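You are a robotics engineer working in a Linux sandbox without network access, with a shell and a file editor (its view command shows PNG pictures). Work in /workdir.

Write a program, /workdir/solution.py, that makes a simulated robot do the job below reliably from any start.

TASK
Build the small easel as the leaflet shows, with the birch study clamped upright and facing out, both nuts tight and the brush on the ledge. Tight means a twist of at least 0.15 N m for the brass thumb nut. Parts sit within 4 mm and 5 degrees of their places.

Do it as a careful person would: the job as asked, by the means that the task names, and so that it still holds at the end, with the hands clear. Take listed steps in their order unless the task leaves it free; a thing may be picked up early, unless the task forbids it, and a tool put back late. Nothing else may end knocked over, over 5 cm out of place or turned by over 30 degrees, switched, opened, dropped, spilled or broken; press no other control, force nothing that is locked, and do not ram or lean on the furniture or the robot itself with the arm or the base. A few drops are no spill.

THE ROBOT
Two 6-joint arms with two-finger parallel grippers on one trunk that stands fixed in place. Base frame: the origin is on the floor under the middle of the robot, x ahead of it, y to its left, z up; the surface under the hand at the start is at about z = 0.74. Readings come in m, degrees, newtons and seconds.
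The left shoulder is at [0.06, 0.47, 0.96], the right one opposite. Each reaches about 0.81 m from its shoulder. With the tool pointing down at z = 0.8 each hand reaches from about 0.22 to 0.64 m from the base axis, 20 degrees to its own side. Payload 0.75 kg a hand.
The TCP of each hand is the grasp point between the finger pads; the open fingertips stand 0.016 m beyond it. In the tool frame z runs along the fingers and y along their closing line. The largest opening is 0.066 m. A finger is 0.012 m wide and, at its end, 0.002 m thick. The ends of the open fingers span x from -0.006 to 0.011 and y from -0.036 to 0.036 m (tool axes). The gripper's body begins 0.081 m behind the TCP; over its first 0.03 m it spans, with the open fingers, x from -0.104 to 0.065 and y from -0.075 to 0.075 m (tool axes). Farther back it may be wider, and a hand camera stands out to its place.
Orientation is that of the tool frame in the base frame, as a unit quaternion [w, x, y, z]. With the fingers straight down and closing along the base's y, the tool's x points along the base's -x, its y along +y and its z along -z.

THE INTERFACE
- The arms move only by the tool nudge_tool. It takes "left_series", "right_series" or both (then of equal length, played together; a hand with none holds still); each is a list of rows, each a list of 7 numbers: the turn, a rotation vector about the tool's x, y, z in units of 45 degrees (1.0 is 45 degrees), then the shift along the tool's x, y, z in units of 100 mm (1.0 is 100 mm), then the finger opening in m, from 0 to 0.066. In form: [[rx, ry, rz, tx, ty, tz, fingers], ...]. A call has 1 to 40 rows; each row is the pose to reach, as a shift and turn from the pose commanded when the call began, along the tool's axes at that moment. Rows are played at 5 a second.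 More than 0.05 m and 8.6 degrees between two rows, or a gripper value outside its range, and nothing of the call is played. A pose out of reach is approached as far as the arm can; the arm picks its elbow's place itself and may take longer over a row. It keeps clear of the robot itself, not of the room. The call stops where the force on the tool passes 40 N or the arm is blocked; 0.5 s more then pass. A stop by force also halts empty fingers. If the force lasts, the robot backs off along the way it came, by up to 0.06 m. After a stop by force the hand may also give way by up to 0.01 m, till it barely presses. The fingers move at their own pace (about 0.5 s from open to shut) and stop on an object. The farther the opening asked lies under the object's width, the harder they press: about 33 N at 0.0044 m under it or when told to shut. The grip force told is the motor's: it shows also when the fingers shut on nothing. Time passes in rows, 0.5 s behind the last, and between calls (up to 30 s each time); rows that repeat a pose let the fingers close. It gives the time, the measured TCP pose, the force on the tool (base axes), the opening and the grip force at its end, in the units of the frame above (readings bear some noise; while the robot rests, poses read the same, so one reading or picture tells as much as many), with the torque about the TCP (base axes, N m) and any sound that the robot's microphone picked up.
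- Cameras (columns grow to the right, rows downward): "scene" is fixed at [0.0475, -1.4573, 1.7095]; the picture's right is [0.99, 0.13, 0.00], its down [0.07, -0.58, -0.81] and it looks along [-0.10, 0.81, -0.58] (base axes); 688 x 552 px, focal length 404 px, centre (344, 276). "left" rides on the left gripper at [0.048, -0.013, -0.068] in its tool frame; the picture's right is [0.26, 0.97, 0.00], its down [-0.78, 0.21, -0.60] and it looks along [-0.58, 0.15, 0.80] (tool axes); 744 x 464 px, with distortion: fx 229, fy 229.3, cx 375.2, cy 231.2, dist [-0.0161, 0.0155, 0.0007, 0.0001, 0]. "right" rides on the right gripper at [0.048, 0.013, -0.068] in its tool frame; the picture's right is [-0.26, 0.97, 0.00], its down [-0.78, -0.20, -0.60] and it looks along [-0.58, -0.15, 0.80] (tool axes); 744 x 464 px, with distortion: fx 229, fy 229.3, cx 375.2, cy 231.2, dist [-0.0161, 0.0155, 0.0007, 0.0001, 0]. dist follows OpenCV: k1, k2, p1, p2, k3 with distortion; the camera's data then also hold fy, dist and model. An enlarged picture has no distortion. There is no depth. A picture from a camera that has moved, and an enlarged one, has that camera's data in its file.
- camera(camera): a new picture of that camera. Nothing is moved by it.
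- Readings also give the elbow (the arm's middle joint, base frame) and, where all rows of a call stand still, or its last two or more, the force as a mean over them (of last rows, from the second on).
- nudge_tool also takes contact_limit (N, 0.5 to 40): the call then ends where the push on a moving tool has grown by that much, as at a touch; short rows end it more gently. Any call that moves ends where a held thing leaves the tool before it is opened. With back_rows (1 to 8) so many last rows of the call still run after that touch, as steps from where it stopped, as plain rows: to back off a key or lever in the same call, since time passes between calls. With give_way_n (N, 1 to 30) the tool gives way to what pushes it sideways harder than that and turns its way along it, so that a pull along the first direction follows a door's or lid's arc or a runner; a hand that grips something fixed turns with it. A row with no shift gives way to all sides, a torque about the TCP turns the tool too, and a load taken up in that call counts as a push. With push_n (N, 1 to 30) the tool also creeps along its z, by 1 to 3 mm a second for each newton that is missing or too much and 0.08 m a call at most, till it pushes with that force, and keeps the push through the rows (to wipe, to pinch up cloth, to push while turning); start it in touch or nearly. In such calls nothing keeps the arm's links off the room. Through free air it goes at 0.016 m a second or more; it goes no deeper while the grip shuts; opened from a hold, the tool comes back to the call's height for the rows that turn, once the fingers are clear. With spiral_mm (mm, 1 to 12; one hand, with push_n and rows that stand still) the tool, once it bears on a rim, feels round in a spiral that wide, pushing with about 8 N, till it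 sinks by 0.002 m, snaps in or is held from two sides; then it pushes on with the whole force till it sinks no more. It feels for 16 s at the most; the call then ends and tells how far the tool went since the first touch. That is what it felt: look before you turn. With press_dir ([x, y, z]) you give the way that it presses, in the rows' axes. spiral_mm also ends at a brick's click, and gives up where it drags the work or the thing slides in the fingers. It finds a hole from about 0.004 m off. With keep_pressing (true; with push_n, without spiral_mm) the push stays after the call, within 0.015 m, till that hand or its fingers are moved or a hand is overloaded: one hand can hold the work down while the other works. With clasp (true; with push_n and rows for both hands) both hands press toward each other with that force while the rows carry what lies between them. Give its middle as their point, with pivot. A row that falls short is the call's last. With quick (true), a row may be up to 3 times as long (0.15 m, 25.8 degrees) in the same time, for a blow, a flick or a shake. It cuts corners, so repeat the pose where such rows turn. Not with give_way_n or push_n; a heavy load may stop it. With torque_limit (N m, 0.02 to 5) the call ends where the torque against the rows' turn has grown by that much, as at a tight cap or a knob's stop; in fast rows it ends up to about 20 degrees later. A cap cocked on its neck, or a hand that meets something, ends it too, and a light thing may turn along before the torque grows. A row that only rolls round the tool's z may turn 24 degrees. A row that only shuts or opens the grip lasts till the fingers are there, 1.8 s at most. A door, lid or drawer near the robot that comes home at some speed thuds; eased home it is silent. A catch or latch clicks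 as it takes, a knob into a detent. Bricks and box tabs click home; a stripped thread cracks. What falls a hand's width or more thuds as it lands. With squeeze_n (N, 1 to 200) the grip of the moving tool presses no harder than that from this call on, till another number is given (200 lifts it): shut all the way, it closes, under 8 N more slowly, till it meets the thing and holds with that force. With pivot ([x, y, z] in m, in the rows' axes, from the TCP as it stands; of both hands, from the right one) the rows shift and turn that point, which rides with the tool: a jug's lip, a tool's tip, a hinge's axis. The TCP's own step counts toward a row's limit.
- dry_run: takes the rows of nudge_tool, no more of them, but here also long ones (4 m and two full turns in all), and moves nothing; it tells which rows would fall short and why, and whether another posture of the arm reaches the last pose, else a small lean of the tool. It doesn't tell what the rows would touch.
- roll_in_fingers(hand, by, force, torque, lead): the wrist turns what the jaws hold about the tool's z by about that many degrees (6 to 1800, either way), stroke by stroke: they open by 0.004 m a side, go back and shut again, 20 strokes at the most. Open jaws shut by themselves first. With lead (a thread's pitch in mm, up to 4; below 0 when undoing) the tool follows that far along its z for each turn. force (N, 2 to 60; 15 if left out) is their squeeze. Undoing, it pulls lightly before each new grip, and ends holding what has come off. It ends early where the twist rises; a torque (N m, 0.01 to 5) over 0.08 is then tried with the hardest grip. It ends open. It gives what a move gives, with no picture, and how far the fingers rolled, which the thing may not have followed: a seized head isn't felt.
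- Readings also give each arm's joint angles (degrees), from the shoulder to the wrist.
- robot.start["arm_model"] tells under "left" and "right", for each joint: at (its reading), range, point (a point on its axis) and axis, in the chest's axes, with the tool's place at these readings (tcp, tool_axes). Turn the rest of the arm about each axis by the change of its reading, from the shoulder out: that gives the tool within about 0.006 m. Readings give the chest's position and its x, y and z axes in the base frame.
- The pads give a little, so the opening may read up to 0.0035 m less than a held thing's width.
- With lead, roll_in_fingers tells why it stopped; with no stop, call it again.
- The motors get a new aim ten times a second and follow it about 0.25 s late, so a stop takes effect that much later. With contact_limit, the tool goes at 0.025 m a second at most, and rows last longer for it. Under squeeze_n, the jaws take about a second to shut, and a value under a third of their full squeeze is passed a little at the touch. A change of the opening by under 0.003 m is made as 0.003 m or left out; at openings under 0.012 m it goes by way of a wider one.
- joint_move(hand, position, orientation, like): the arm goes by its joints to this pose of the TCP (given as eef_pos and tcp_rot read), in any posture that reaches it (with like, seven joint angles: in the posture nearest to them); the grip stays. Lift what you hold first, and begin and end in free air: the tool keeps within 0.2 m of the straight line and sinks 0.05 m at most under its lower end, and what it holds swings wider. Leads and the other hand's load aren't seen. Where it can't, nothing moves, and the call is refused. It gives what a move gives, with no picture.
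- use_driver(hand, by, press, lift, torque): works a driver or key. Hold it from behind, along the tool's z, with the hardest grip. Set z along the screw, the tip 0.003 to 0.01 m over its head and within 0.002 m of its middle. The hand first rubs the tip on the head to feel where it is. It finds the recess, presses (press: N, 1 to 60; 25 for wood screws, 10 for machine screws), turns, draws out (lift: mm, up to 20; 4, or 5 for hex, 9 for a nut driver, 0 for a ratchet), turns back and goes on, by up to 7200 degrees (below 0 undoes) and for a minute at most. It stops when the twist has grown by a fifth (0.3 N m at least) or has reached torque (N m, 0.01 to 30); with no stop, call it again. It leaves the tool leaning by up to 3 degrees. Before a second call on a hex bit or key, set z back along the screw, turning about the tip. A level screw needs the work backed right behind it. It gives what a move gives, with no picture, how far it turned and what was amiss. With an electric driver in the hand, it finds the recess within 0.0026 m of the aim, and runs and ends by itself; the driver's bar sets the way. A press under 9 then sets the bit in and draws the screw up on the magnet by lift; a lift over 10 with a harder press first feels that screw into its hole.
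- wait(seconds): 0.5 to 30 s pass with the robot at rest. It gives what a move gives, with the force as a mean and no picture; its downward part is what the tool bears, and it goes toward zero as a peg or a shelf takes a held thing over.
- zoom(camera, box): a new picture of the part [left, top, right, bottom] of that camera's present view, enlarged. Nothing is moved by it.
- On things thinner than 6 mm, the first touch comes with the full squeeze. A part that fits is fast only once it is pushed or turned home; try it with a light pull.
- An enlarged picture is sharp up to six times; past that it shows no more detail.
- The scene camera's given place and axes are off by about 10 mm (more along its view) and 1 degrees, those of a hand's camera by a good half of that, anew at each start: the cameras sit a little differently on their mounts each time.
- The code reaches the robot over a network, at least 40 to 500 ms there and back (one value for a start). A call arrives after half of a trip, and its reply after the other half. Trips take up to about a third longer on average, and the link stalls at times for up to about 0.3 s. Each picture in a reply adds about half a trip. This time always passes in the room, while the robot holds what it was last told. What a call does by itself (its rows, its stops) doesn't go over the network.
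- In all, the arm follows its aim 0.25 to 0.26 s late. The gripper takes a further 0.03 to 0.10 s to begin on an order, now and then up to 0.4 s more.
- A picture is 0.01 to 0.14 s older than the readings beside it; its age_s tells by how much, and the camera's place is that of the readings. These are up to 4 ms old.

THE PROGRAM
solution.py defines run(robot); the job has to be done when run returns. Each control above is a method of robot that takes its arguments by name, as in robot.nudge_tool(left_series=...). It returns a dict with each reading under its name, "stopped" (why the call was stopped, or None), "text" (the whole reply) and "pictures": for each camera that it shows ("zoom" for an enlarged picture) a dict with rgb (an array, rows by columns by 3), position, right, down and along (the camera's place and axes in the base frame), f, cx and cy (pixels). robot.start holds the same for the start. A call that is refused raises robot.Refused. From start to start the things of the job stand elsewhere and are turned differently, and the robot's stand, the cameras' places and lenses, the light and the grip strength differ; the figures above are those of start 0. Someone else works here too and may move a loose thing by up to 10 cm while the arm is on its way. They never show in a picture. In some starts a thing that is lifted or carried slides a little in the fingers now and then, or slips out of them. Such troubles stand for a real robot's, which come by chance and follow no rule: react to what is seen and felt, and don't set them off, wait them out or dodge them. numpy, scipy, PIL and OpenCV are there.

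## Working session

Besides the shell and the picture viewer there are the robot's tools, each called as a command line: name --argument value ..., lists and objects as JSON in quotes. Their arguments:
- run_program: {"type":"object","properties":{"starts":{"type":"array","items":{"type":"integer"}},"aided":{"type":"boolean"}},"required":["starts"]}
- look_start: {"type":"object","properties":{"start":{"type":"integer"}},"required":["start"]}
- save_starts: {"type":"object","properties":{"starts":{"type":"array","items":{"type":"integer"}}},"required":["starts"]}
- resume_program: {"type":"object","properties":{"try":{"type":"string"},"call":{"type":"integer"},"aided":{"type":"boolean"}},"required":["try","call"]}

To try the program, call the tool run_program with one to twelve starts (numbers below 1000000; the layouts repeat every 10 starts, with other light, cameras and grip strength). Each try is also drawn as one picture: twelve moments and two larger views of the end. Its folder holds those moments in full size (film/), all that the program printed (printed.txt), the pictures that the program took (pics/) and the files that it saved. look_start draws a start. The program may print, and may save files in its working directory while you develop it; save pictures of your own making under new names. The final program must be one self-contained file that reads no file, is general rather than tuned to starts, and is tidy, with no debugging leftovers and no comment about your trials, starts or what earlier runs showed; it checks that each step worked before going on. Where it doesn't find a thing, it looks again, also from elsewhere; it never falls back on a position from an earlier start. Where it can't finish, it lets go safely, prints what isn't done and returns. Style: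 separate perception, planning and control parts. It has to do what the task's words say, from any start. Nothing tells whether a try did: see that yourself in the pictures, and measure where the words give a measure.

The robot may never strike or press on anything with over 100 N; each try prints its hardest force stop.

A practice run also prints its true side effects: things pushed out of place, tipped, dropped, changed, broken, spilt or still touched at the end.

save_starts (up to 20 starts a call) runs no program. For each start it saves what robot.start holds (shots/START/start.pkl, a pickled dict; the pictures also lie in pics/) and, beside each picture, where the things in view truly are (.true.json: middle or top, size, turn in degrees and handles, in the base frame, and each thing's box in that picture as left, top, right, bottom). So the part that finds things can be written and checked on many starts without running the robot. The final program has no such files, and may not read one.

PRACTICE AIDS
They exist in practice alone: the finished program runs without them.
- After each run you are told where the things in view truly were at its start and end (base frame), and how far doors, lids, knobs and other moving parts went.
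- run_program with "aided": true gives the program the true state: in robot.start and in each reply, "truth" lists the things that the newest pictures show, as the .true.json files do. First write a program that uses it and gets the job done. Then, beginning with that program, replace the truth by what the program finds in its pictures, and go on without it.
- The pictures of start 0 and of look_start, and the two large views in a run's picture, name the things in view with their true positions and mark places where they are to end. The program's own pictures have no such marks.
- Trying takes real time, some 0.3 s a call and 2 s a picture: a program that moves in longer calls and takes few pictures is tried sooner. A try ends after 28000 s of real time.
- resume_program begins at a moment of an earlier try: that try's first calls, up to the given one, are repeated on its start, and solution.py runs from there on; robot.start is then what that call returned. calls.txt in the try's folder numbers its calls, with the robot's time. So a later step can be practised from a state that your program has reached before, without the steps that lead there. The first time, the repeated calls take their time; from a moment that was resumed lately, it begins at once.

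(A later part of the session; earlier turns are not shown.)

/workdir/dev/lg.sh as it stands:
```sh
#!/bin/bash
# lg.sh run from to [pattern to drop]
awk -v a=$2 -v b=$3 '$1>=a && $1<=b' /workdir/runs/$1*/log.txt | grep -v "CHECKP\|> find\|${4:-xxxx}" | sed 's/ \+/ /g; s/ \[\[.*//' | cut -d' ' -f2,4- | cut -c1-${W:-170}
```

```bash
cd /workdir && W=170 dev/lg.sh 048_start180 85 200
```

```text
85 grip left 31.0 -> 30.1 0.0
86 see 86 left base 0.82/256 upright 2 0.94/191
87 move left 31mm err [-0.7 0.7 -2.6] 0.4deg F [-1.1 0.1 1.2] w 30.1
88 move left 3mm err [-1.2 1.8 -4. ] 0.6deg F [ 2.2 -0.9 -2.3] w 30.1
89 move left 5mm err [ 1. -0.7 2.3] 0.6deg F [ 3.9 -2.5 -2.1] w 30.1
90 move left 3mm err [ 0.2 -0.6 0.9] 0.4deg F [-2.7 3.4 0.3] w 30.1
91 see 91 left base 0.86/144 upright 2 0.94/174
92 move left 21mm err [-0.5 0.5 -2.1] 0.2deg F [-0.1 0.2 2. ] w 30.1
93 move left 2mm err [ 1.4 -0.6 1.9] 0.5deg F [ 2.7 -2.6 -1.9] w 30.1
94 move left 2mm err [ 1.1 -0.6 1.1] 0.6deg F [-2.6 1.2 -0.1] w 30.1
95 move left 2mm err [ 1. -0.6 0.9] 0.6deg F [ 1.8 -0.5 0.9] w 30.1
96 grip left 0.0 -> 17.1 22.3
97 move left 55mm err [-0.6 -0.4 -0.7] 0.2deg F [ 0.4 -0.9 -3.5] w 17.1
98 see 98 left base 0.86/255 upright 2 0.96/139
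98 PLAN upright 2 [left,pinch[ -0.9 0.1 105. ] z[ 1. -0. 0.] y[-0. -1. 0.],hand over 0.6] [ -44. 43. 72. -116. 57. 131.]
98 > hand_over left upright 2 hand over 0.6
99 ! nudge_tool heard: thud | stopped in row 10 (left hand): the held thing left the tool; the commanded pose is now the measured one
99 > resume
101 move left 292mm STOPPED err [ -58.7 106.4 -140. ] 76.9deg F [-2.5 2.5 -1. ] w 0.0
101 TROUBLE the left arm was stopped on its way
102 > let_go left
104 grip left 8.0 -> 8.0 0.0
105 move left 50mm contact err [0.7 0.4 0.6] 0.2deg F [ 0.5 -0.4 -2.6] w 8.0
106 see 106 left base 0.84/148
107 grip left 66.0 -> 65.9 0.0
108 move right 168mm err [0.1 0.6 1.2] 0.2deg F [ 1.4 0.1 -2.4] w 65.9
110 see 109 right base 0.88/296 board 0.88/225 ledge 0.83/302 clamp 0.94/25 BAD-nut 1 0.59/15 mast 1.00/97 rail 0.93/66
111 move right 98mm err [-0.2 -0.1 -0.2] 0.2deg F [-5.5 -1.6 -1.8] w 65.9
112 see 112 right base 0.87/339 board 0.90/171 ledge 0.69/172 clamp 0.89/45 brush 0.65/40 BAD-nut 1 0.55/29 study 0.92/177
113 move left 269mm err [-1.1 -1.1 -1. ] 0.4deg F [ 0.4 -0.3 -1.2] w 65.9
115 see 114 left base 0.90/33 board 0.96/180 brush 0.87/12 BAD-nut 1 0.37/14/s0.25 mast 0.75/98 rail 0.90/72 study 0.94/82
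115 see 115 left upright 2 0.83/160/s0.19
115 PLAN upright 2 None None
115 > visit upright 2
115 > watch left [0.4 0. 0.7] [upright 2]
116 move left 335mm err [-0.2 0. -1.1] 0.1deg F [-0.4 0. 1.3] w 65.9
117 see 117 left base 0.83/241 upright 2 0.87/319
117 TROUBLE there is no way to handle the upright 2
118 see 118 left base 0.78/473
118 PLAN upright 2 [right,pinch[ 0. 0. 105.] z[1. 0. 0.] y[-0. -1. 0.],seat 1.3] [ 51. 36. 116. -121. 63. -24.]
118 > reach_for right upright 2 pinch[ 0. 0. 105.] z[1. 0. 0.] y[-0. -1. 0.]
118 > park left
119 move left 464mm err [0. 1.2 0. ] 0.3deg F [ 2.9 -0.8 2. ] w 65.9
120 grip right 31.0 -> 31.0 0.2
122 move right 398mm err [0.1 0.6 0.4] 0.2deg F [-5.4 -7.5 0.3] w 31.0
122 grip right 31.0 -> 31.0 0.0
123 see 123 right base 0.95/48 BAD-upright 2 0.68/254/s0.03
123 > visit upright 2
123 > watch left [0.4 0. 0.8] [upright 2]
124 move left 379mm err [0.1 1.3 0. ] 0.4deg F [-4.4 1.6 1.2] w 65.9
125 see 125 left base 0.88/374 upright 2 0.83/345
125 TROUBLE the upright 2 does not show from the hand
126 see 126 left base 0.88/382
126 PLAN upright 2 [right,pinch[ 0. 0. 125.] z[1. 0. 0.3] y[0. 1. 0.],seat 1.1] [ 51. 41. 115. -128. 79. 161.]
126 > reach_for right upright 2 pinch[ 0. 0. 125.] z[1. 0. 0.3] y[0. 1. 0.]
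127 move right 5mm err [-0.3 0.5 -0.1] 0.3deg F [ 4.8 7. -1.6] w 31.0
127 grip right 31.0 -> 31.0 0.0
128 see 128 right base 0.66/161 upright 2 0.96/154
129 move right 8mm err [0.3 0.6 2.1] 0.4deg F [-3.3 -6.6 -0.1] w 31.0
130 move right 32mm err [-0.4 1.7 1.9] 0.1deg F [-2.9 -4.4 1.7] w 31.0
131 move right 3mm err [-1. 1.6 1.2] 0.3deg F [ 4.5 7.6 -2. ] w 31.0
132 move right 2mm err [-1.1 0.2 0. ] 0.3deg F [ 4.7 7.4 -1.6] w 31.0
133 see 133 right base 0.74/41 upright 2 0.95/149
134 move right 4mm err [ 0.9 -0.2 2.1] 0.3deg F [-3.7 -7.6 0.8] w 31.0
135 move right 2mm err [0.7 0.1 1.9] 0.3deg F [-5. -6.9 0.8] w 31.0
136 move right 2mm err [-1.1 -0.9 -2.3] 0.4deg F [-4.7 -4.9 0.2] w 31.0
137 move right 3mm err [-0.2 -0.5 -1.2] 0.2deg F [ 4. 5.7 -0.1] w 31.0
138 move right 19mm err [-0.9 0.5 0.2] 0.1deg F [-4. -5.3 1.3] w 31.0
139 grip right 0.0 -> 15.0 21.7
140 move right 55mm err [ 0.6 -0.2 -0.3] 0.3deg F [ 0.8 0.3 -2.9] w 15.0
141 see 141 right base 0.74/243 upright 2 0.65/134
141 PLAN upright 2 [right,pinch[ 5.2 0.9 123.9] z[ 1. -0. 0.2] y[-0. 1. 0.],seat 0.6] [ 50. 40. 114. -128. 76. 160.]
141 > park left
142 move left 379mm err [ 0.5 -0.1 0.2] 0.5deg F [ 2.9 -0.7 0.9] w 65.9
143 move right 260mm err [0.1 0. 0.2] 0.2deg F [ 1.1 2.7 -2.7] w 15.0
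143 > watch left [ 0.5 -0.2 0.8] [upright 2,base]
144 move left 477mm err [ 0.4 -0.8 1.1] 0.2deg F [-1.6 1.4 0.3] w 65.9
145 see 145 right upright 2 0.62/101
146 see 146 left base 0.91/573 upright 2 0.70/187
146 * upright 2 offs [ 0. 2.3 53.4] turn [ 1. -1.1 2.1] doubt 0.62 pinch [ 7. -0.4 125.6] z [56.1 -2.1 11.5]
146 > line_up 0.0350
147 move right 18mm err [ 0.4 -0.3 -1.5] 0.1deg F [-1.7 -3.5 1.8] w 15.0
148 move right 2mm err [-0.3 -0.7 -1.3] 0.4deg F [ 2.3 2.4 -3.5] w 15.0
149 move right 1mm err [-0.5 -0.3 -1. ] 0.4deg F [-0.4 0.2 -3.2] w 15.0
150 move right 1mm err [-0.5 1.6 -0.4] 0.2deg F [-1.8 -2.7 1.2] w 15.0
151 see 151 right upright 2 0.74/100
152 see 152 left base 0.84/624 BAD-upright 2 0.55/165
152 * upright 2 offs [ 4.2 0.4 35. ] turn [-0.4 -1.2 0.4] doubt 2.20 pinch [ 5. -0.1 125. ] z [56.3 -2.4 10.3]
152 > watch left [ 0.5 -0.2 0.8] [upright 2,base]
153 move left 168mm err [ 0.8 0.8 -0.5] 0.4deg F [ 1.9 -4.4 -2.1] w 65.9
154 move right 3mm err [-1.2 -0.1 -1.3] 0.5deg F [ 1.7 1.4 -3.4] w 15.0
155 move right 2mm err [-0.7 1.3 0.6] 0.2deg F [ 0.5 0.9 -2.9] w 15.0
156 move right 2mm err [-0.5 0.8 -0.4] 0.3deg F [-0.6 0.2 1.5] w 15.0
157 move right 1mm err [-0.5 1.6 -0.6] 0.2deg F [ 1.1 3.2 -2.9] w 15.0
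158 see 158 right upright 2 0.75/98
159 see 159 left base 0.67/724 BAD-upright 2 0.58/121/s0.15
159 * upright 2 offs [-0.3 1.7 34.9] turn [0. 0. 0.] doubt 1.76 pinch [ 4.8 -0. 124.5] z [56.3 -2.2 10.3]
159 > watch left [ 0.5 -0.2 0.8] [upright 2,base]
161 move left 209mm err [-1.2 -1.3 -0.3] 0.3deg F [-4.2 1.6 3. ] w 65.9
162 see 162 right BAD-upright 2 0.56/102
163 see 163 left base 0.68/358 upright 2 0.59/180/s0.22
163 * upright 2 offs [-4.9 1.9 38.1] turn [0.3 1.2 3.6] doubt 0.64 pinch [ 6.1 -1.1 122.8] z [55.8 -5.7 11.5]
164 move right 4mm err [-0.6 2.3 -0.6] 0.7deg F [-2.3 -2.8 1.5] w 15.0
165 move right 2mm err [ 0.5 1.1 -0.5] 0.2deg F [-1.2 -1.3 1.3] w 15.0
166 move right 1mm err [ 0.9 0.7 -0.5] 0.1deg F [ 1. 2.6 -2.7] w 15.0
167 move right 1mm err [ 0.7 -0. -0.1] 0.2deg F [ 2.2 1.8 -2.7] w 15.0
168 see 168 right BAD-upright 2 0.61/105
169 see 169 left base 0.66/373 upright 2 0.59/184/s0.21
169 * upright 2 offs [ 0.3 0.4 34.9] turn [ 0.1 0. -0. ] doubt 0.68 pinch [ 6.3 -1.1 123. ] z [55.8 -5.7 11.5]
169 > lower 0.0220
170 move right 13mm contact err [1.4 0.6 9.9] 1.5deg F [-0.5 -2.2 8.6] w 15.0
171 see 171 right BAD-upright 2 0.59/118
172 see 172 left base 0.67/375 BAD-upright 2 0.62/186
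172 * upright 2 offs [ 2.5 1.1 32.1] turn [ 0.2 -1.4 0.4] doubt 0.76 pinch [ 6.3 -1.1 123. ] z [55.8 -5.7 11.5]
172 > lower 0.0220 0.0020
173 move right 12mm contact err [ 1.7 0.7 11.7] 1.9deg F [-0.5 -3.6 8.3] w 15.0
174 see 174 right BAD-upright 2 0.62/105
175 see 175 left base 0.67/371 BAD-upright 2 0.62/183
175 * upright 2 offs [ 3.4 1.9 32.1] turn [ 0.5 -1.8 0.2] doubt 0.79 pinch [ 6.3 -1.1 123. ] z [55.8 -5.8 11.5]
176 move right 10mm contact err [-1.1 -1.1 -0.4] 0.3deg F [ 0.3 2.3 -2.2] w 15.0
176 > watch left [ 0.5 -0.2 0.8] [upright 2,base]
177 move left 171mm err [-0.8 1.2 0.7] 0.2deg F [ 2.9 -3.4 -0.4] w 65.9
178 see 178 right BAD-upright 2 0.60/104
179 see 179 left base 0.90/482 upright 2 0.71/59
179 * upright 2 offs [-3.9 -1.3 42.1] turn [ 0.3 1.3 -0.4] doubt 1.65 pinch [ 6.5 -1.1 123. ] z [55.5 -5.6 12.9]
179 > line_up 0.0350
180 move right 8mm err [ 0.6 -0.6 -1.1] 0.4deg F [-1.2 -2.5 1.9] w 15.0
181 move right 1mm err [ 0.1 -0.4 -1.2] 0.1deg F [ 0.7 -0.5 -0.2] w 15.0
182 see 182 right BAD-upright 2 0.58/100
183 see 183 left base 0.92/576 upright 2 0.64/117
183 * upright 2 offs [-0.6 0.5 34. ] turn [ 0.3 0.3 -0.1] doubt 1.50 pinch [ 6.8 -1.2 123. ] z [55.5 -5.3 13.3]
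183 > watch left [ 0.5 -0.2 0.8] [upright 2,base]
184 move left 138mm err [-1.4 -0.5 -0.7] 0.4deg F [ 0.8 -1.4 1.7] w 65.9
185 move right 2mm err [-0.1 0.2 0.7] 0.2deg F [-1.1 -0.1 -2.4] w 15.0
186 see 186 right BAD-upright 2 0.57/108/s0.13
187 see 187 left base 0.82/407 BAD-upright 2 0.33/132/s0.02
187 * upright 2 offs [-0.3 0.3 35.7] turn [0. 0. 0.2] doubt 1.50 pinch [ 6.9 -1.2 123. ] z [55.5 -5.3 13.3]
187 > watch left [ 0.5 -0.2 0.8] [upright 2,base]
189 move left 21mm err [ 0.5 -0.5 1.2] 0.4deg F [-2.8 1.2 1.3] w 65.9
190 see 190 right BAD-upright 2 0.57/114
191 see 191 left base 0.83/287 upright 2 0.66/202
191 * upright 2 offs [ 4.6 2.4 38. ] turn [ 1.2 -1.6 -0.9] doubt 1.57 pinch [ 6.2 -0.9 124.4] z [55.9 -4.1 12. ]
192 move right 3mm err [-0.6 -0.5 -0.2] 0.2deg F [ 1.8 3.2 -3. ] w 15.0
193 move right 1mm err [-0.7 -1.6 -0.5] 0.4deg F [-1. 0.5 -3.3] w 15.0
194 move right 2mm err [-0.2 -0.8 -0.5] 0.1deg F [-2.4 -1.9 0.5] w 15.0
195 see 195 right upright 2 0.67/97
196 see 196 left base 0.72/426 upright 2 0.60/131/s0.23
196 * upright 2 offs [-1.7 -3. 33.6] turn [-1. 0.4 1. ] doubt 0.68 pinch [ 6.7 -1.1 125.1] z [55.7 -5.3 12.3]
197 move right 2mm err [ 0.2 0.1 -0.5] 0.5deg F [-2.3 -1.8 1.5] w 15.0
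198 see 198 right BAD-upright 2 0.57/105/s0.13
199 see 199 left base 0.75/415 upright 2 0.61/129
199 * upright 2 offs [-0.1 -0.8 34.7] turn [-0.4 0.2 -0. ] doubt 0.71 pinch [ 6.8 -1.1 125. ] z [55.7 -5.3 12.3]
199 > lower 0.0220
200 move right 13mm contact err [1.5 0.9 7.6] 1.0deg F [-1. -3.3 7. ] w 15.0
```

```bash
cd /workdir && cat src/h_eyes.py src/g_finder.py
```

```text
# ============================================================================
# PERCEPTION 4: looking through the hands' cameras
# ============================================================================

FAIR, GOOD, SUPPORTED = 0.55, 0.76, 0.16


class Eyes:
    """Takes pictures, and brings what they show into the tracker."""

    def __init__(self, robot, tracker):
        self.robot, self.tracker = robot, tracker
        self.lens = {side: Picture(robot.start["pictures"][side]) for side in SIDES}
        self.tint = {side: np.zeros(2) for side in SIDES}
        self.unsure = set()

    def picture(self, side, points=None):
        """A picture that is enlarged on some points of the room, or the whole view."""
        lens = self.lens[side]
        middle, half = lens.size / 2, lens.size / 2
        if points is not None:
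            seen = apply(inv(self.tracker.place(side + " camera")), np.reshape(points, (-1, 3)))
            pixels = np.clip(lens.project(seen), 0, lens.size)
            low, high = pixels.min(axis=0) - 8, pixels.max(axis=0) + 8
            half = half * np.clip(((high - low) / lens.size).max(), 1 / 6, 1)
            middle = np.clip((low + high) / 2, half, lens.size - half)
        reply = self.robot.zoom(camera=side, box=[int(round(v)) for v in np.r_[middle - half, middle + half]])
        return Picture(reply["pictures"]["zoom"], self.tint[side])

    def bodies(self, side, without=()):
        """All that can hide a part from a camera: shapes and their poses in the camera's axes."""
        tracker, bodies = self.tracker, []
        for name in tracker.parts():
            if name not in without:
                bodies.append((shape_of(name), tracker.place(name)))
        for arm in (side, OTHER[side]):
            bodies.append((finger_shadows(round(1000 * tracker.opening[arm])), tracker.place(arm)))
        frames = tracker.linkage(OTHER[side]).frames(tracker.angles(OTHER[side]))
        bodies += [(HANDS[OTHER[side]], frames[6]), (LINKS[1], frames[1]), (LINKS[2], frames[2])]
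        back = inv(tracker.place(side + " camera"))
        return [(shape, back @ place) for shape, place in bodies]

    def shadows(self, side, name):
        return [solid for shape, place in self.bodies(side, (name,)) for solid in shape.solids_at(place, 0.0003)]

    def calibrate(self, side):
        """Learns how the camera is mounted from the ends of its own fingers."""
        tracker, camera = self.tracker, side + " camera"
        tips = finger_tips(tracker.opening[side])
        picture = self.picture(side, apply(tracker.place(side), tips.corners * [1.5, 1.25, 1]))
        fit = fit_shape(picture, tips, *tracker.belief(camera, side))
        if fit and fit.quality > GOOD:
            tracker.take(camera, side, fit)
            return True
        return False

    def balance(self, side, picture):
        """Takes the board's colour as grey from now on."""
        grid = np.stack(np.meshgrid(*(np.linspace(-0.9, 0.9, 30) * half for half in BOARD_HALF), [0]), axis=-1).reshape(-1, 3)
        points = apply(self.tracker.belief(side + " camera", "board")[0], grid)
        points = points[(points[:, 2] > 0.05) & picture.contains(picture.project(points), 2)]
        points = points[~hidden(points, self.shadows(side, "board"))]
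        if len(points) > 100:
            self.tint[side] = picture.tint = picture.tint + np.median(picture.hues(picture.sample(picture.project(points)[None])[0]), axis=1)

    def fit(self, side, picture, name, slack, move=np.eye(4)):
        prior, covariance = self.tracker.belief(side + " camera", name)
        return fit_shape(picture, shape_of(name), prior @ move, covariance + slack, self.shadows(side, name))

    def slips(self, name):
        """Long ways that a held part may have slid between the fingers or swung round them, in its own axes. The least come first."""
        pinch, shape = inv(self.tracker.local[name]) @ shift(*PINCH), shape_of(name)
        slides = 0.015 * np.array(list(itertools.product(range(-4, 5), repeat=3)))
        lengths, inside = np.linalg.norm(slides, axis=1), np.all(np.abs(pinch[:3, 3] - slides - shape.centre) < shape.size / 2 + 0.004, axis=1)
        moves = [(length / 0.015, shift(*slide)) for slide, length in zip(slides[inside], lengths[inside])
                 if 0 < length < 0.064 and abs(slide @ pinch[:3, 1]) < 0.3 * length]
        moves += [(abs(steps) - 0.1, pinch @ ry(18 * steps) @ inv(pinch)) for steps in range(-4, 5) if steps]
        return [move for _, move in sorted(moves, key=lambda entry: entry[0])]

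    def slacks(self, name):
        """How far a part may have got from where it was: left alone, after a touch, and after a slip or a push."""
        shape, tracker = shape_of(name), self.tracker
        parent = tracker.parent[name]
        if parent in SIDES:
            carry = adjoint(inv(tracker.local[name]) @ shift(*PINCH))
            widths = (0.1, 0.1), ((1.2, 0.2, 1.2), (0.6, 2, 0.6)), ((5, 1, 5), (4, 9, 3))
            return [carry @ spread(*width) @ carry.T for width in widths]
        if parent == "base" and kind(name) in ("upright", "mast"):
            carry = adjoint(shift(z=0.02))
            return [carry @ spread(*width) @ carry.T for width in ((0.02, 0.02), (0.3, 0.3), ((0.3, 0.3, 3), 2))]
        if parent == "base":
            widths = (0.02, 0.02), (0.3, 0.3), (3, 3)
        elif name in ("base", "board"):
            widths = (0, 0), ((0.5, 0.5, 0), (0, 0, 0.2)), ((7, 7, 0), (0, 0, 4))
        else:
            widths = (0.02, 0.02), ((1.5, 1.5, 0.1), (0.1, 0.1, 1)), ((8, 8, 3), (5, 5, 8))
        return [shape.spread(*width, inv(tracker.place(name))) for width in widths]

    def doubt(self, name):
        """A lying post may have been pushed along its length. No picture confirms it from now on, till one has shown an end of it."""
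        if kind(name) in ("upright", "mast") and self.tracker.parent.get(name) == "room" and abs(self.tracker.place(name)[2, 2]) < 0.5:
            self.unsure.add(name)

    def measure(self, side, picture, name, touched=False):
        """Refines a part's pose, and tells whether the picture confirmed it. None where too little of the part is in view.
        A poor fit widens the search, but not on a mere glimpse of the base, whose edges are easily taken for those of the ledge.
        The hand that holds the study or the brush sees it end on: that may refine its pose, but cannot tell whether it has slid."""
        def worth(fit):
            return fit.quality - 0.35 * (touched and name != "base" and fit.support < SUPPORTED)

        slacks, end_on = self.slacks(name), name in ("study", "brush") and self.tracker.parent[name] == side
        best, used = None if end_on and touched else self.fit(side, picture, name, slacks[touched]), slacks[touched]
        if best is None or best.count < 12:
            return None
        count, tries = best.count, []
        if worth(best) < (GOOD if touched else FAIR) and (name != "base" or count > 110) and not end_on:
            tries.append((np.eye(4), 0 if touched else FAIR + 0.1, False))
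        if touched and self.tracker.parent[name] in SIDES:
            tries += [(move, GOOD, True) for move in self.slips(name)]
        for move, least, slipped in tries:
            if not slipped or worth(best) < FAIR + 0.05:
                wide = self.fit(side, picture, name, slacks[2], move)
                if wide and worth(wide) > max(worth(best) + 0.1, least) and wide.count > 0.6 * count:
                    best, used = wide, slacks[2] * (25 if slipped else 1)
        sound = worth(best) > FAIR
        if sound:
            self.tracker.loosen(name, used)
            self.tracker.take(side + " camera", name, best)
            if np.linalg.inv(best.information + np.linalg.inv(shape_of(name).spread(10, 3)))[2, 2] < 0.007 ** 2:
                self.unsure.discard(name)
        return sound and not end_on and name not in self.unsure

    def look(self, side, names, points, touched=()):
        """Measures the base and the named parts in a new picture of some points. Gives the parts that it showed."""
        picture = self.picture(side, points)
        names = [name for name in dict.fromkeys(["base", *names]) if self.tracker.knows(name)]
        return {name for name in names if self.measure(side, picture, name, name in touched)}

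    def whole(self, name, grow=0.008):
        """Points of the room that enclose a part."""
        shape = shape_of(name)
        corners = shape.corners.reshape(-1, 3)
        return apply(self.tracker.place(name), corners + np.sign(corners - shape.centre) * grow)

    def rest(self, name):
        """Tells the tracker that a part lies flat, where it seems to and is well on the board or, for the brush, on its rests."""
        tracker = self.tracker
        place = tracker.place(name)
        flat, middle = flat_near(name, place), middle_of(name, place)
        bearer, reach = np.eye(4), BOARD_HALF - min(0.03, shape_of(name).size.max() / 2)
        if name == "brush":
            bearer, reach, flat[2, 3] = RESTS, (0.008, 0.03), BOARD_TOP + REST_HEIGHT
        inside = name in ("base", "board") or np.all(np.abs(apply(inv(tracker.place("board") @ bearer), middle)[:2]) < reach)
        rise, tilt = middle[2] - middle_of(name, flat)[2], 12 if kind(name) == "nut" else 6
        if inside and (name == "base" or apart(flat, place)[1] < tilt and -0.015 < rise < 0.005):
            axes = pose(inv(flat), shape_of(name).centre)
            tracker.assume("room", name, flat, spread((200, 200, 0.25), (0.12, 0.12, 200)), axes)

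    def shown(self, side, covered, points):
        """Which points (camera axes) are in the camera's whole view, and not at a covered pixel."""
        pixels = self.lens[side].project(points)
        inside = self.lens[side].contains(pixels, 12) & (points[..., 2] > 0.02)
        columns, rows = np.moveaxis(pixels * inside[..., None], -1, 0).astype(int)
        return inside & ~covered[rows, columns]

    def identify(self, side, name, guesses, least):
        """Enlarges the spot of some guesses (poses in the room) and enters the one that fits, if any does. A fit must fix the part
        every way, lengthwise too. An upturned nut gets some credit, as its hub stands out little against its disc."""
        tracker, shape, camera = self.tracker, shape_of(name), side + " camera"
        reach = np.array(list(itertools.product((-0.014, 0.014), repeat=3)))
        picture = self.picture(side, apply(guesses[0], shape.corners).reshape(-1, 1, 3) + reach)
        back, others, nut = inv(tracker.place(camera)), self.shadows(side, name), kind(name) == "nut"
        doubt = shape.spread(8 if name == "base" else 3.5, 3 if shape.size.max() > 0.1 else 8)
        enough = FAIR + (0.07 if nut else 0.17)

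        def merit(fit):
            return fit.quality + 0.07 * (nut and (tracker.place(camera) @ fit.place)[2, 2] < -0.9)

        def best_of(places):
            fits = [fit_shape(picture, shape, back @ place, doubt, others) for place in places]
            whole = [fit for fit in fits if fit and fit.count > (least - 0.25) * len(Outline(picture, shape, fit.place))]
            return max((fit for fit in whole if fit.support > 0.1), key=merit, default=None)

        if nut:
            guesses = guesses + [laid(name, way, *middle_of(name, guesses[0])[:2]) for way in WAYS_TO_LIE["nut"][:2]]
        fit = best_of(guesses)
        if nut and not (fit and fit.quality > enough):
            fit = best_of(guesses + leaning_nuts(guesses[0]))
        if not (fit and merit(fit) > enough):
            return False
        tracker.add(name, "room", tracker.place(camera) @ fit.place, shape.spread(40, 10))
        tracker.take(camera, name, fit)
        self.unsure.discard(name)
        self.rest(name)
        return True

    def search(self, side, picture, name, covered, thorough):
        """Looks for a part anywhere in the whole view: lying in its usual way or, if thorough, in any.
        Gives the poses at which it may lie but does not show well enough."""
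        tracker, camera, hints = self.tracker, self.tracker.place(side + " camera"), []
        solids = [solid for part in tracker.parts() if part not in ("board", name) and tracker.parent[part] != name
                  for solid in shape_of(part).solids_at(tracker.belief(side + " camera", part)[0])]
        if tracker.knows("board") and name not in STANDS:
            solids += FITTINGS.solids_at(tracker.belief(side + " camera", "board")[0])
        zone = zone_over(tracker.place("board"), 0.12 if thorough else 0.03) if tracker.knows("board") else zone_over(IN_FRONT, 0.1)
        explained = covered | silhouette(picture, solids)
        guesses = candidates(picture, camera, name, explained, 4 if thorough else 1, zone)
        if name in STANDS:
            guesses = [tracker.place("board") @ stand for stand in STANDS[name]] + (guesses if thorough or name != "study" else [])
        if name in tracker.lost:
            guesses = guesses[:8] + [tracker.lost[name]] + guesses[8:]
        least = 0.6 if name == "base" else 0.75 if thorough else 0.9
        for _ in range(4 if thorough else 3 if name in tracker.lost else 2):
            near = [np.linalg.norm(middle_of(name, guess)[:2] - middle_of(name, guesses[0])[:2]) < 0.04 for guess in guesses]
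            if guesses and self.shown(side, covered, apply(inv(camera) @ guesses[0], shape_of(name).point)).mean() < least:
                hints.append(guesses[0])
            elif guesses and self.identify(side, name, list(itertools.compress(guesses, near))[:8], least):
                return []
            guesses = [guess for guess, tried in zip(guesses, near) if not tried]
        return hints[:1]

    def covered(self, side, own=False):
        """The pixels of the whole view that the robot covers, or only the camera's own hand."""
        bodies = self.bodies(side, self.tracker.parts())[:1 if own else None]
        return silhouette(self.lens[side], [solid for shape, place in bodies for solid in shape.solids_at(place)])

    def survey(self, side, wanted, thorough=False):
        """Measures all known parts in the whole view and searches it for the wanted ones.
        Gives points of the room that deserve a better look."""
        tracker, picture, hints = self.tracker, self.picture(side), []
        covered = self.covered(side)[:picture.size[1], :picture.size[0]]
        if not tracker.knows("base"):
            hints = [apply(place, SHAPES["base"].point) for place in self.search(side, picture, "base", covered, False)]
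        if not tracker.knows("base"):
            return hints
        if not tracker.knows("board"):
            tracker.add("board", "room", tracker.place("base") @ BOARD_FROM_BASE, spread((12, 12, 0.05), (0.02, 0.02, 2)))
        self.balance(side, picture)
        for name in ["base", "board"] + [name for name in tracker.children("room") if name not in ("base", "board")]:
            self.measure(side, picture, name)
        for name in wanted:
            if not tracker.knows(name):
                hints += [apply(place, shape_of(name).point) for place in self.search(side, picture, name, covered, thorough)]
        return hints


# ============================================================================
# PERCEPTION 3: searching a picture for a part that lies about
# ============================================================================

CELL = 0.0025
Zone = collections.namedtuple("Zone", "corner mask")


def silhouette(picture, solids, stride=4):
    """The pixels behind which one of some solids (camera axes) lies."""
    columns, rows = (np.arange(0, size, stride) + (stride - 1) / 2 for size in picture.size)
    rays = (np.stack(np.meshgrid(columns, rows), axis=-1).reshape(-1, 2) - picture.centre) / picture.f
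    mask = hidden(np.c_[rays, np.ones(len(rays))], solids).reshape(len(rows), -1).astype(np.uint8)
    mask = cv2.resize(cv2.dilate(mask, np.ones((3, 3), np.uint8)), None, fx=stride, fy=stride, interpolation=cv2.INTER_NEAREST)
    return mask[:picture.size[1], :picture.size[0]].astype(bool)


def evidence_of(picture, name, explained):
    """How far each pixel speaks for the part's colour. Hidden and explained pixels say little."""
    material = shape_of(name).material
    if material == "any":
        value = 1 - picture.looks_like("board", picture.rgb)
    else:
        value = picture.looks_like(material, picture.rgb)
    if material not in ("any", "teal"):
        warmth, greenness = picture.hues(picture.rgb)
        light = ramp(greenness / np.maximum(warmth, 0.1), -0.08, 0.06)
        value = value * (1 - 0.7 * light if material == "dark wood" else 0.3 + 0.7 * light)
    value = np.maximum(value, 0.3 * picture.looks_like("robot", picture.rgb))
    return np.where(explained, 0.15, value).astype(np.float32)


def from_above(picture, camera, image, zone, height):
    """An image as it would lie on a level plane over a zone: rows run along y and columns along x."""
    to_camera, size = inv(camera) @ shift(*zone.corner, height), zone.mask.shape[::-1]
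    lens = np.array([[picture.f, 0, picture.centre[0]], [0, picture.f, picture.centre[1]], [0, 0, 1]])
    mapping = lens @ to_camera[:3, [0, 1, 3]] @ np.diag([CELL, CELL, 1])
    image = cv2.GaussianBlur(image, (0, 0), max(0.5, 0.4 * CELL * picture.f / abs(camera[2, 3] - height)))
    plane = cv2.warpPerspective(image, mapping, size, flags=cv2.INTER_LINEAR | cv2.WARP_INVERSE_MAP, borderValue=0.15)
    columns, rows = np.meshgrid(*map(np.arange, size))
    seen = (mapping[2, 0] * columns + mapping[2, 1] * rows + mapping[2, 2] > 0.02) & zone.mask
    return np.where(seen, plane, 0.15).astype(np.float32)


@functools.lru_cache(maxsize=None)
def footprint(part, way, yaw):
    """A template that rewards the footprint of a lying part and punishes a band round it."""
    shape, fine = SHAPES[part], 3
    half = int(np.linalg.norm(shape.size) / 2 / CELL) + 6
    inside = np.zeros((fine * (2 * half + 1),) * 2, np.uint8)
    if part == "nut":
        cv2.circle(inside, (len(inside) // 2,) * 2, int(0.45 * shape.size[0] / CELL * fine), 1, -1)
    else:
        coloured = shape.corners[:-1] if part == "brush" else shape.corners
        for corners in apply(laid(part, rz(yaw) @ WAYS_TO_LIE[part][way]), coloured):
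            cv2.fillConvexPoly(inside, cv2.convexHull(np.rint(corners[:, :2] / CELL * fine + len(inside) // 2).astype(np.int32)), 1)
    away = cv2.distanceTransform(1 - inside, cv2.DIST_L2, 3) * CELL / fine
    band = (away > 0.004) & (away < 0.011)
    template = (inside / inside.sum() - 0.7 * band / band.sum()).astype(np.float32)
    return cv2.resize(template, (2 * half + 1,) * 2, interpolation=cv2.INTER_AREA) * fine ** 2


def candidates(picture, camera, name, explained, ways, zone):
    """Poses in the room at which the part may lie, in one of its first few ways. The best come first."""
    part, evidence, found = kind(name), evidence_of(picture, name, explained), []
    count = 1 if part == "nut" else 4 * int(max(9, 90 * SHAPES[part].size.max()))
    for number, way in enumerate(WAYS_TO_LIE[part][:ways]):
        raised = 0.006 * (part == "brush")
        height = 2 * (middle_of(part, laid(part, way))[2] - BOARD_TOP)
        low, high = (from_above(picture, camera, evidence, zone, BOARD_TOP + raised + share * height) for share in (0.2, 0.6))
        plane, peaks = np.minimum(low, high), []
        for yaw in np.arange(count) * 360 / count:
            score = cv2.filter2D(plane, -1, footprint(part, number, yaw), borderType=cv2.BORDER_CONSTANT)
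            for _ in range(3):
                _, best, _, cell = cv2.minMaxLoc(score)
                peaks.append((best, yaw, zone.corner + CELL * np.array(cell)))
                cv2.circle(score, cell, 10, 0, -1)
        kept = []
        for best, yaw, spot in sorted(peaks, key=lambda peak: -peak[0]):
            if best > 0.42 and all(np.linalg.norm(spot - other) > 0.04 or abs(wrap(yaw - turned)) > 50 for _, turned, other in kept):
                kept.append((best, yaw, spot))
        found += [(best, shift(z=raised) @ laid(part, rz(yaw) @ way, *spot)) for best, yaw, spot in kept]
    return [place for _, place in sorted(found, key=lambda entry: -entry[0])]


def zone_over(board, margin):
    """The search cells on a board's pose and up to margin round it."""
    half = np.abs(board[:2, :2]) @ (BOARD_HALF + margin)
    cells = np.stack(np.meshgrid(*(np.arange(-size, size, CELL) for size in half)), axis=-1)
    return Zone(board[:2, 3] - half, np.all(np.abs(cells @ board[:2, :2]) < BOARD_HALF + margin, axis=-1))


def leaning_nuts(place):
    """A nut that rolled off the board's edge may lean any way."""
    middle = middle_of("nut", place)
    turns = [rz(yaw) @ ry(tilt) for tilt in (30, 55, 80, 105, 130) for yaw in range(0, 360, 30)] + [rx(180)]
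    return [pose(rotation, middle - 0.003 * EZ) @ shift(*-SHAPES["nut"].centre) for rotation in turns]


def flat_near(name, place):
    """The nearest pose in which the part lies flat on the board."""
    up = place[2, :3]
    on_rim = kind(name) == "nut" and abs(up[2]) < 0.7
    axis = place[:3, :3] @ unit(up * ((1, 1, 0) if on_rim else np.abs(up) == np.abs(up).max()))
    level = turn(unit(np.cross(axis, EZ)) * angle_between(axis, EZ)) @ place
    return laid(name, level, *middle_of(name, place)[:2])
```

```bash
cd /workdir && cat src/n_skills.py src/c_parts.py
```

```text
# ============================================================================
# CONTROL 2: moving about, looking, and handling a part
# ============================================================================


class Handling:
    def __init__(self, robot):
        self.robot, self.tracker = robot, Tracker(np.round(robot.start["chest position"], 3))
        self.arms = {side: Arm(robot, self.tracker, side) for side in SIDES}
        for side in SIDES:
            self.arms[side].partner = self.arms[OTHER[side]]
        self.eyes, self.planner = Eyes(robot, self.tracker), Planner(self.tracker)

    # ---- moving about

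    def drive(self, side, goals, gap=-0.002):
        """Goes to the first of some postures that has a gap round it and a free way to it. Tells whether there was one."""
        for goal in goals:
            route = np.isfinite(goal).all() and self.planner.route(side, goal, gap)
            if route:
                if not self.arms[side].follow(route[0], np.interp(route[1], (0.005, FAR), (SLOW, FAST))):
                    raise Trouble(f"the {side} arm was stopped on its way")
                return True
        return False

    def park(self, side):
        return self.drive(side, self.arms[side].solve(RESTING[side]))

    def travel(self, side, tools):
        """Goes to the first of some poses of the tool that it can, with an idle other arm sent home if that stands in the way."""
        goals, idle = self.arms[side].solve(np.array(tools)), not self.tracker.held(OTHER[side])
        if not (self.drive(side, goals) or idle and self.park(OTHER[side]) and self.drive(side, goals)):
            raise Trouble(f"the {side} arm has no free way")

    def make_way(self, side, tools):
        """Sends the other arm home if it stands near some poses of this one."""
        postures = self.arms[side].solve(np.array(tools))
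        space = self.planner.space(side, self.planner.arm(OTHER[side]))
        if space.gaps(postures[np.isfinite(postures).all(axis=1)], FULLY_OPEN).min(initial=FAR) < 0.025:
            self.park(OTHER[side])

    # ---- looking

    def watch(self, side, focus, names=(), busy=(), coming=(), **options):
        """Brings a camera to where it sees the named parts near a focus, clear of some poses (busy) of the other tool
        and of the bodies that are coming."""
        subjects = [(shape_of(name), self.tracker.place(name)) for name in names]
        postures = [self.arms[OTHER[side]].solve(tool) for tool in busy]
        bodies = [body for angles in postures if np.isfinite(angles).all() for body in self.planner.arm(OTHER[side], angles)]
        return self.drive(side, self.planner.view(side, focus, subjects, busy=[*bodies, *coming], **options)[:5])

    def calibrate(self, side):
        self.arms[side].anchor()
        for opening in (0.03, FULLY_OPEN):
            self.arms[side].grip(opening)
            self.eyes.calibrate(side)

    def find(self, names):
        """Looks over the board, each time where it has been seen least, till the named parts are known."""
        tracker, eyes = self.tracker, self.eyes
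        grid = np.stack(np.meshgrid(*(np.arange(-half, half + 0.01, 0.025) for half in BOARD_HALF + 0.025), [0.01]), -1).reshape(-1, 3)
        wants, lookers = np.ones(len(grid)), [side for side in SIDES if not tracker.held(side)]
        for count in range(16):
            missing = [name for name in names if not tracker.knows(name)]
            if not missing:
                return
            points, views = apply(tracker.place("board") if tracker.knows("board") else IN_FRONT, grid), {}
            for side in lookers:
                if self.arms[side].fingers < FULLY_OPEN:
                    self.arms[side].grip(FULLY_OPEN)
                views[side] = self.planner.overview(side, points, wants, functools.partial(eyes.shown, side, eyes.covered(side, own=True)))
            side = max(views, key=lambda side: views[side][1])
            if self.drive(side, views[side][0][:2]) or self.park(OTHER[side]) and self.drive(side, views[side][0]):
                wants[eyes.shown(side, eyes.covered(side), apply(inv(tracker.place(side + " camera")), points))] *= 0.15
                for hint in eyes.survey(side, missing, thorough=count > 7):
                    near = np.linalg.norm(points[:, None, :2] - hint[::5, :2], axis=2).min(axis=1) < 0.04
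                    wants[near] = 30 * np.median(wants) / max(1, near.sum()) ** 0.5
        missing = [name for name in names if not tracker.knows(name)]
        if missing:
            raise Missing("cannot find: " + ", ".join(missing))

    def sight(self, side, name):
        """Measures a part from where the camera is. Tells whether it was seen."""
        return name in self.eyes.look(side, [name], self.eyes.whole(name), [name])

    def visit(self, name):
        """Measures a part from a good viewpoint. Tells whether it was seen."""
        middle, near = middle_of(name, self.tracker.place(name)), 0.1 + 0.3 * shape_of(name).size.max()
        sides = sorted(SIDES, key=lambda side: abs(SHOULDERS[side][1, 3] - middle[1]))
        return any(self.watch(side, middle, [name], distances=(near, 0.33), elevations=(20, 85)) and self.sight(side, name)
                   for side in sides if not self.tracker.held(side))

    def locate(self, name):
        """The same, but a part that is not there is forgotten."""
        self.eyes.doubt(name)
        if not self.visit(name):
            self.tracker.forget(name)
            raise Trouble(f"the {name} is not where it was")

    def check_hold(self, side, name):
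        """Measures a held part, with the other hand's camera if its own does not show it."""
        other, views = OTHER[side], []
        if self.sight(side, name):
            return
        for _ in range(3):
            self.watch(other, middle_of(name, self.tracker.place(name)), [name], distances=(0.18, 0.42), used=views)
            views.append(self.tracker.place(other + " camera")[:3, 3])
            if name in self.eyes.look(other, [name], self.eyes.whole(name, 0.03), [name]):
                return
        raise Trouble(f"the {name} is not seen in the fingers")

    # ---- taking and letting go

    def reach_for(self, side, name, grasp):
        """Brings the open fingers round a part, measuring it on the way."""
        tracker, arm, planned, opening = self.tracker, self.arms[side], self.tracker.place(name), grasp.openings[0]
        parent = tracker.parent[name]

        def target(back):
            return tracker.place(name) @ grasp.poses[0] @ shift(z=-back)

        def look_from(back):
            arm.settle(target(back), 0.004 if back > 0.03 else 0.002)
            if not self.sight(side, name) and parent == "room" and name != "base" and back > 0.03:
                self.locate(name)
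                raise Trouble(f"the {name} does not show from the hand")
            if np.linalg.norm(apply(tracker.place(name) - planned, grasp.poses[0][:3, 3])) > (0.015 if parent == "room" else 0.03):
                raise Trouble(f"the {name} has moved")

        if parent not in SIDES:
            self.make_way(side, [target(0), target(STAND_OFF), shift(z=LIFT) @ target(0)])
        if arm.fingers > opening + 0.003:
            arm.grip(opening)
        far = max(self.planner.stand_off(side, target(0), opening), 0.08 * (parent in SIDES))
        near = min(far, STAND_OFF)
        self.travel(side, [target(far), target(near)])
        arm.grip(opening)
        if apart(arm.tool(), target(0))[0] > near + 0.02:
            look_from(far)
        look_from(near)
        arm.settle(target(near), 0.004, loose=target(0)[:3, 2])
        look_from(0.02)
        if arm.settle(target(0.02), 0.002) > 0.005 or arm.settle(target(0), 0.0015) > 0.004:
            self.let_go(side, opening)
            raise Trouble(f"the fingers do not get round the {name}")

    def close_on(self, side, name, grasp):
        self.reach_for(side, name, grasp)
        if not -0.0045 < self.arms[side].grip(0) - grasp.widths[0] < 0.003:
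            self.let_go(side, grasp.openings[0])
            raise Trouble(f"the fingers did not close on the {name}")

    def take(self, side, name, grasp):
        self.close_on(side, name, grasp)
        hold = hold_of(name, grasp.poses[0])
        carry = adjoint(hold @ shift(*PINCH))
        self.tracker.add(name, side, inv(hold), carry @ spread((2, 0.7, 2), (2.5, 3, 1.5)) @ carry.T)

    def let_go(self, side, opening=None):
        """Opens the fingers and draws them back. What they held stays where it is."""
        tracker, arm, name = self.tracker, self.arms[side], self.tracker.held(side)
        if arm.fingers == 0:
            arm.relax()
        if name:
            tracker.attach(name, "room")
        arm.grip(opening or opening_for(tracker.opening[side]))
        arm.line(arm.tool() @ shift(z=-self.planner.stand_off(side, arm.tool(), arm.fingers)), free=False)

    def pick_up(self, side, name, grasp):
        """Lifts a part, and sets it down again if it does not come up as it should. The study would fall over, so it stays in the hand."""
        arm, tracker = self.arms[side], self.tracker
        self.take(side, name, grasp)
        below, hold = arm.tool(), tracker.local[name]
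        try:
            if not arm.line(shift(z=LIFT) @ below):
                raise Trouble(f"the {name} did not come up")
            self.check_hold(side, name)
            if apart(tracker.local[name], hold)[1] > 20:
                raise Trouble(f"the {name} has swung in the fingers")
        except Trouble:
            if arm.holds() and name != "study":
                arm.line(below, CREEP, free=False)
                self.let_go(side)
            if not arm.holds():
                tracker.forget(name)
            raise

    def hand_over(self, side, name, step):
        self.travel(side, [step.place @ inv(self.tracker.local[name])])
        self.sight(side, name)
        self.take(OTHER[side], name, step.grasp)
        self.let_go(side)
        self.check_hold(OTHER[side], name)

    def lay(self, side, name, step):
        tracker, arm = self.tracker, self.arms[side]

        def target(height):
            return shift(z=height) @ step.place @ inv(tracker.local[name])

        self.make_way(side, [target(0), target(LIFT), target(0) @ shift(z=-STAND_OFF)])
        self.travel(side, [target(LIFT)])
        if name not in self.eyes.look(side, ["board", name], self.eyes.whole(name, 0.1), [name]):
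            self.check_hold(side, name)
        if arm.settle(target(0.012), 0.002) > BLOCKED:
            raise Trouble(f"something holds the {name} back")
        self.sight(side, name)
        arm.line(target(-0.003), CREEP, free=False)
        self.let_go(side)
        tracker.add(name, "room", flat_near(name, tracker.place(name)), shape_of(name).spread(2, 2))
        if not self.sight(side, name):
            self.locate(name)
        self.eyes.rest(name)


LEAN = 10.9
SOCKETS = shift(-0.0253, 0, 0.0427) @ ry(LEAN)
SOCKET_DEPTH, POST_GAP, NUT_WIDTH = 0.030, 0.070, 0.0242
BOARD_HALF = np.array([0.175, 0.370])
TABLE_TOP, BOARD_THICKNESS = 0.740, 0.011
BOARD_TOP = TABLE_TOP + BOARD_THICKNESS
IN_FRONT = shift(0.49, 0, BOARD_TOP)
BOARD_FROM_BASE, HOLDER, RESTS = shift(-0.017), shift(0.135, -0.255), shift(-0.145)
REST_HEIGHT = 0.014
STANDS = {"study": [HOLDER], "brush": [RESTS @ shift(z=REST_HEIGHT) @ rz(yaw) for yaw in (0, 180)]}
POSTS_ACROSS = (-70, 0, 70)


def base_shape():
    shape = Shape("wood")
    for y in (107, -107):
        shape.box(span(92.3), span(12, y), (3, 29), radius=1.3, ends=(False, True)).box(span(80), span(4, y), (0, 3), edges=False)
    shape.box(span(17), span(95), (-35, 0), frame=SOCKETS).box((61, 84.5), span(96), (6.8, 24.8), ends=(False, True))
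    for y in POSTS_ACROSS:
        shape.rim(rectangle(0, y, 8.35, 9.4), 0, 1, SOCKETS)
    return shape.done()


def post_shape(material, length, chamfer, inset):
    sections = [(0, inset), (chamfer, 0), (length - 5, 0), (length, 3)]
    return Shape(material).loft([(z, *span(8 - less), *span(9 - less)) for z, less in sections])


def ledge_shape():
    shape = Shape("wood").box((-42.8, 15.1), span(105), (0, 13.5))
    for x in ((-42.8, -39.6), (-24.9, -21.9)):
        shape.box(x, span(105), (11.5, 20.5), ends=(False, True))
    for y in POSTS_ACROSS:
        shape.rim(rectangle(0, y, 8.8, 9.8), 13.5, 1).rim(rectangle(0, y, 8.8, 9.8), 0, -1)
    return shape.done()


def study_shape():
    picture = rectangle(0, 0, 56.15, 83.6)
    return Shape("any").box(span(6), span(90), (0, 125)).rim(picture, 0, 1, shift(-0.006, 0, 0.0625) @ ry(-90)).done()


def clamp_shape():
    shape = Shape("wood").box(span(28), span(25), (0, 18.6))
    for frame in (np.eye(4), rz(180)):
        shape.loft([(-6.4, 26, 28, -25, 25), (2, 19.5, 28, -25, 25)], frame, ends=(True, False))
    return shape.rim(rectangle(0, 0, 8.55, 9.6), 18.6, 1).rim(rectangle(0, 0, 8.55, 9.6), 0, -1).done()


def rail_shape():
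    shape = Shape("wood").box(span(15), span(90), (0, 14))
    for z, up in ((14, 1), (0, -1)):
        shape.rim(rectangle(0, 0, 8.8, 9.8), z, up).rim(circle(4.5, 16, 70), z, up).rim(circle(4.5, 16, -70), z, up)
    return shape.done()


def nut_shape():
    shape = Shape("brass", 0.8).rod([(5.9, 12.65), (15.4, 12.65)], slack=0.3).rod([(0, 7.6), (6.8, 7.6)])
    shape.rod([(15, 10), (16, 10)], edges=False)
    shape.rim(circle(11.55, 32), 16, 1, hole=False, bevel=1).rim(circle(12.4, 32), 5.9, -1, hole=False, slack=0.55)
    return shape.rim(circle(3.35, 12), 16, 1, bevel=2).rim(circle(7.55, 20), 0, -1, hole=False).rim(circle(3.35, 12), 0, -1, bevel=2).done()


def brush_shape():
    """Only the painted handle has edges: its sides, the ball at its butt, and the ring where the paint ends."""
    along, handle = rx(-90), [(-82, 2.9), (-76, 3.5), (-60, 4.55), (-40, 5.3), (20, 5.3), (37, 5.1)]
    shape = Shape("teal").rod(handle, along, slack=0.25).rod([(37.7, 5.3), (60, 5.3), (85, 4.5)], along, edges=False)
    for roll, side in itertools.product(range(0, 180, 30), (1, -1)):
        shape.line(ry(roll), (-1, -82.2, 0), (1, -82.2, 0), EX, EY, 2.9, side, 0.4)
    for roll in range(0, 360, 20):
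        shape.line(ry(roll), (-1, 37, 5.1), (1, 37, 5.1), EZ, unit(0.1 * EY - EZ), slack=0.5)
    return shape.rod([(-85, 1), (-82, 1)], along, edges=False).done()


def with_fittings(shape):
    """Adds the study's holder and the brush's rests, which stand on the board."""
    for side in (1, -1):
        for x in ((7, 21), (-21, -7)):
            shape.box(x, span(8, 60 * side), (0, 28), frame=HOLDER, edges=False)
        shape.box(span(13), span(4.5, 28.5 * side), (0, 17), frame=RESTS, edges=False)
    return shape.done()


def board_shape():
    return with_fittings(Shape("board", 4).box(*(span(1000 * half) for half in BOARD_HALF), (-1000 * BOARD_THICKNESS, 0)))


FITTINGS = with_fittings(Shape("wood"))
SHAPES = {
    "board": board_shape(), "base": base_shape(), "ledge": ledge_shape(), "study": study_shape(),
    "upright": post_shape("wood", 205, 3.1, 1.8).rod([(205, 2.7), (230.5, 2.7)]).rim(circle(2.2, 8), 231, 1, hole=False, slack=0.3).done(),
    "mast": post_shape("dark wood", 250, 5, 3).done(), "clamp": clamp_shape(), "rail": rail_shape(), "nut": nut_shape(), "brush": brush_shape(),
}
FRAME, NUTS = ("upright 1", "upright 2", "ledge", "mast", "study", "clamp", "rail"), ("nut 1", "nut 2")
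LOOSE_PARTS = ("study", "ledge", "mast", "upright 1", "upright 2", "rail", "clamp", "brush", "nut 1", "nut 2")
WAYS_TO_LIE = {
    "base": [np.eye(4)], "brush": [np.eye(4)], "rail": [np.eye(4), ry(90)], "nut": [np.eye(4), rx(180), rx(90)],
    "upright": [ry(90), ry(90) @ rz(90)], "mast": [ry(90), ry(90) @ rz(90)], "study": [np.eye(4), ry(90), ry(-90)],
    "ledge": [np.eye(4), rx(180), ry(90), ry(-90)], "clamp": [np.eye(4), rx(180), rx(90), ry(90)],
}


def kind(name):
    """'upright 2' is of the kind 'upright'."""
    return name.split()[0]


def shape_of(name):
    return SHAPES[kind(name)]


def laid(name, rotation, x=0.0, y=0.0):
    """The pose of a part that lies on the board, turned so and with its middle at x, y."""
    shape = shape_of(name)
    heights = (shape.point if kind(name) == "nut" else shape.corners) @ rotation[2, :3]
    middle = rotation[:3, :3] @ shape.centre
    return pose(rotation, (x - middle[0], y - middle[1], BOARD_TOP - heights.min()))


def middle_of(name, place):
    return apply(place, shape_of(name).centre)


SIDES = ("left", "right")
OTHER = {"left": "right", "right": "left"}
SHOULDERS = {"left": shift(0.06, 0.47, 0), "right": shift(0.06, -0.47, 0)}
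MOUNTS = {"left": pose(turn([-31.2, -23.96, 72.41]), [0.0485, -0.0125, -0.0668]),
          "right": pose(turn([-25.71, -33.35, 100.82]), [0.0473, 0.0116, -0.0684])}
FINGER = [(-81, -21, 21, 6, 22), (-58, -27, 28, 6, 23), (-40, -23, 21, 5.5, 24), (-22, -15.4, 15.9, 3.8, 18.7), (16, -1.35, 8.55, -0.13, 1.5)]
FULLY_OPEN = 0.066
PINCH = np.array([0.003, 0, 0.014])


def finger_section(z, opening, sign, more=0.0):
    x0, x1, y0, y1 = (np.interp(z, [row[0] for row in FINGER], [row[k] for row in FINGER]) for k in range(1, 5))
    return (z, x0 - more, x1 + more, *sorted((sign * (opening / 2 + y0 - min(more, 0.6)), sign * (opening / 2 + y1 + more))))


def finger_tips(opening):
    """The straight ends of both fingers, whose edges show how the camera is mounted."""
    shape = Shape("finger", 1)
    for sign in (1, -1):
        shape.loft([finger_section(z, 1000 * opening, sign) for z in (-22, 16)], radius=0, ends=(False, True))
    return shape.done()


@functools.lru_cache(maxsize=None)
def finger_shadows(millimetres):
    """Both fingers, a little enlarged, as they hide things from a camera."""
    shape = Shape("finger")
    for sign in (1, -1):
        for levels, more in (((-22, 16.8), 0.9), ((-36, -21), 1.5), ((-58, -33), 4), ((-81, -57), 4)):
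            shape.loft([finger_section(z, millimetres, sign, more) for z in levels], radius=0, edges=False)
    return shape.box(span(24), span(75), (-100, -72), edges=False).done()


@functools.lru_cache(maxsize=None)
def finger_blocks(millimetres):
    """Both fingers in thin slices, as they collide."""
    shape, levels = Shape("finger"), (-81, -58, -44, -30, -17, -6, 2, 8, 13, 16)
    for sign, pair in itertools.product((1, -1), zip(levels, levels[1:])):
        shape.loft([finger_section(z, millimetres, sign) for z in pair], edges=False)
    return shape.done()


def solid_boxes(*boxes):
    shape = Shape("robot")
    for x, y, z, *frame in boxes:
        shape.box(x, y, z, frame=frame[0] if frame else np.eye(4), edges=False)
    return shape.done()


def hand_shape(side):
    """The last block is the one that can meet the arm's own forearm."""
    return solid_boxes((span(22), span(75), (-100, -81)), (span(29), span(75), (-116, -100)), ((-45, 26), span(26), (-165, -105)),
                       (span(28), span(32), (-222, -160)), (span(10), span(10), (-28, -2), MOUNTS[side]),
                       ((20, 55), span(6, 1000 * MOUNTS[side][1, 3]), (-96, -80)), ((-70, -30), span(14), (-150, -118)),
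                       ((-28, 23), span(23), (-17, 21), shift(-0.085, 0, -0.126) @ ry(25)))


HANDS = {side: hand_shape(side) for side in SIDES}
LINKS = {1: solid_boxes(((-30, 30), span(45), (0, 320)), ((0, 90), span(50), (270, 335))),
         2: solid_boxes((span(32), span(40), (-20, 300)))}
```

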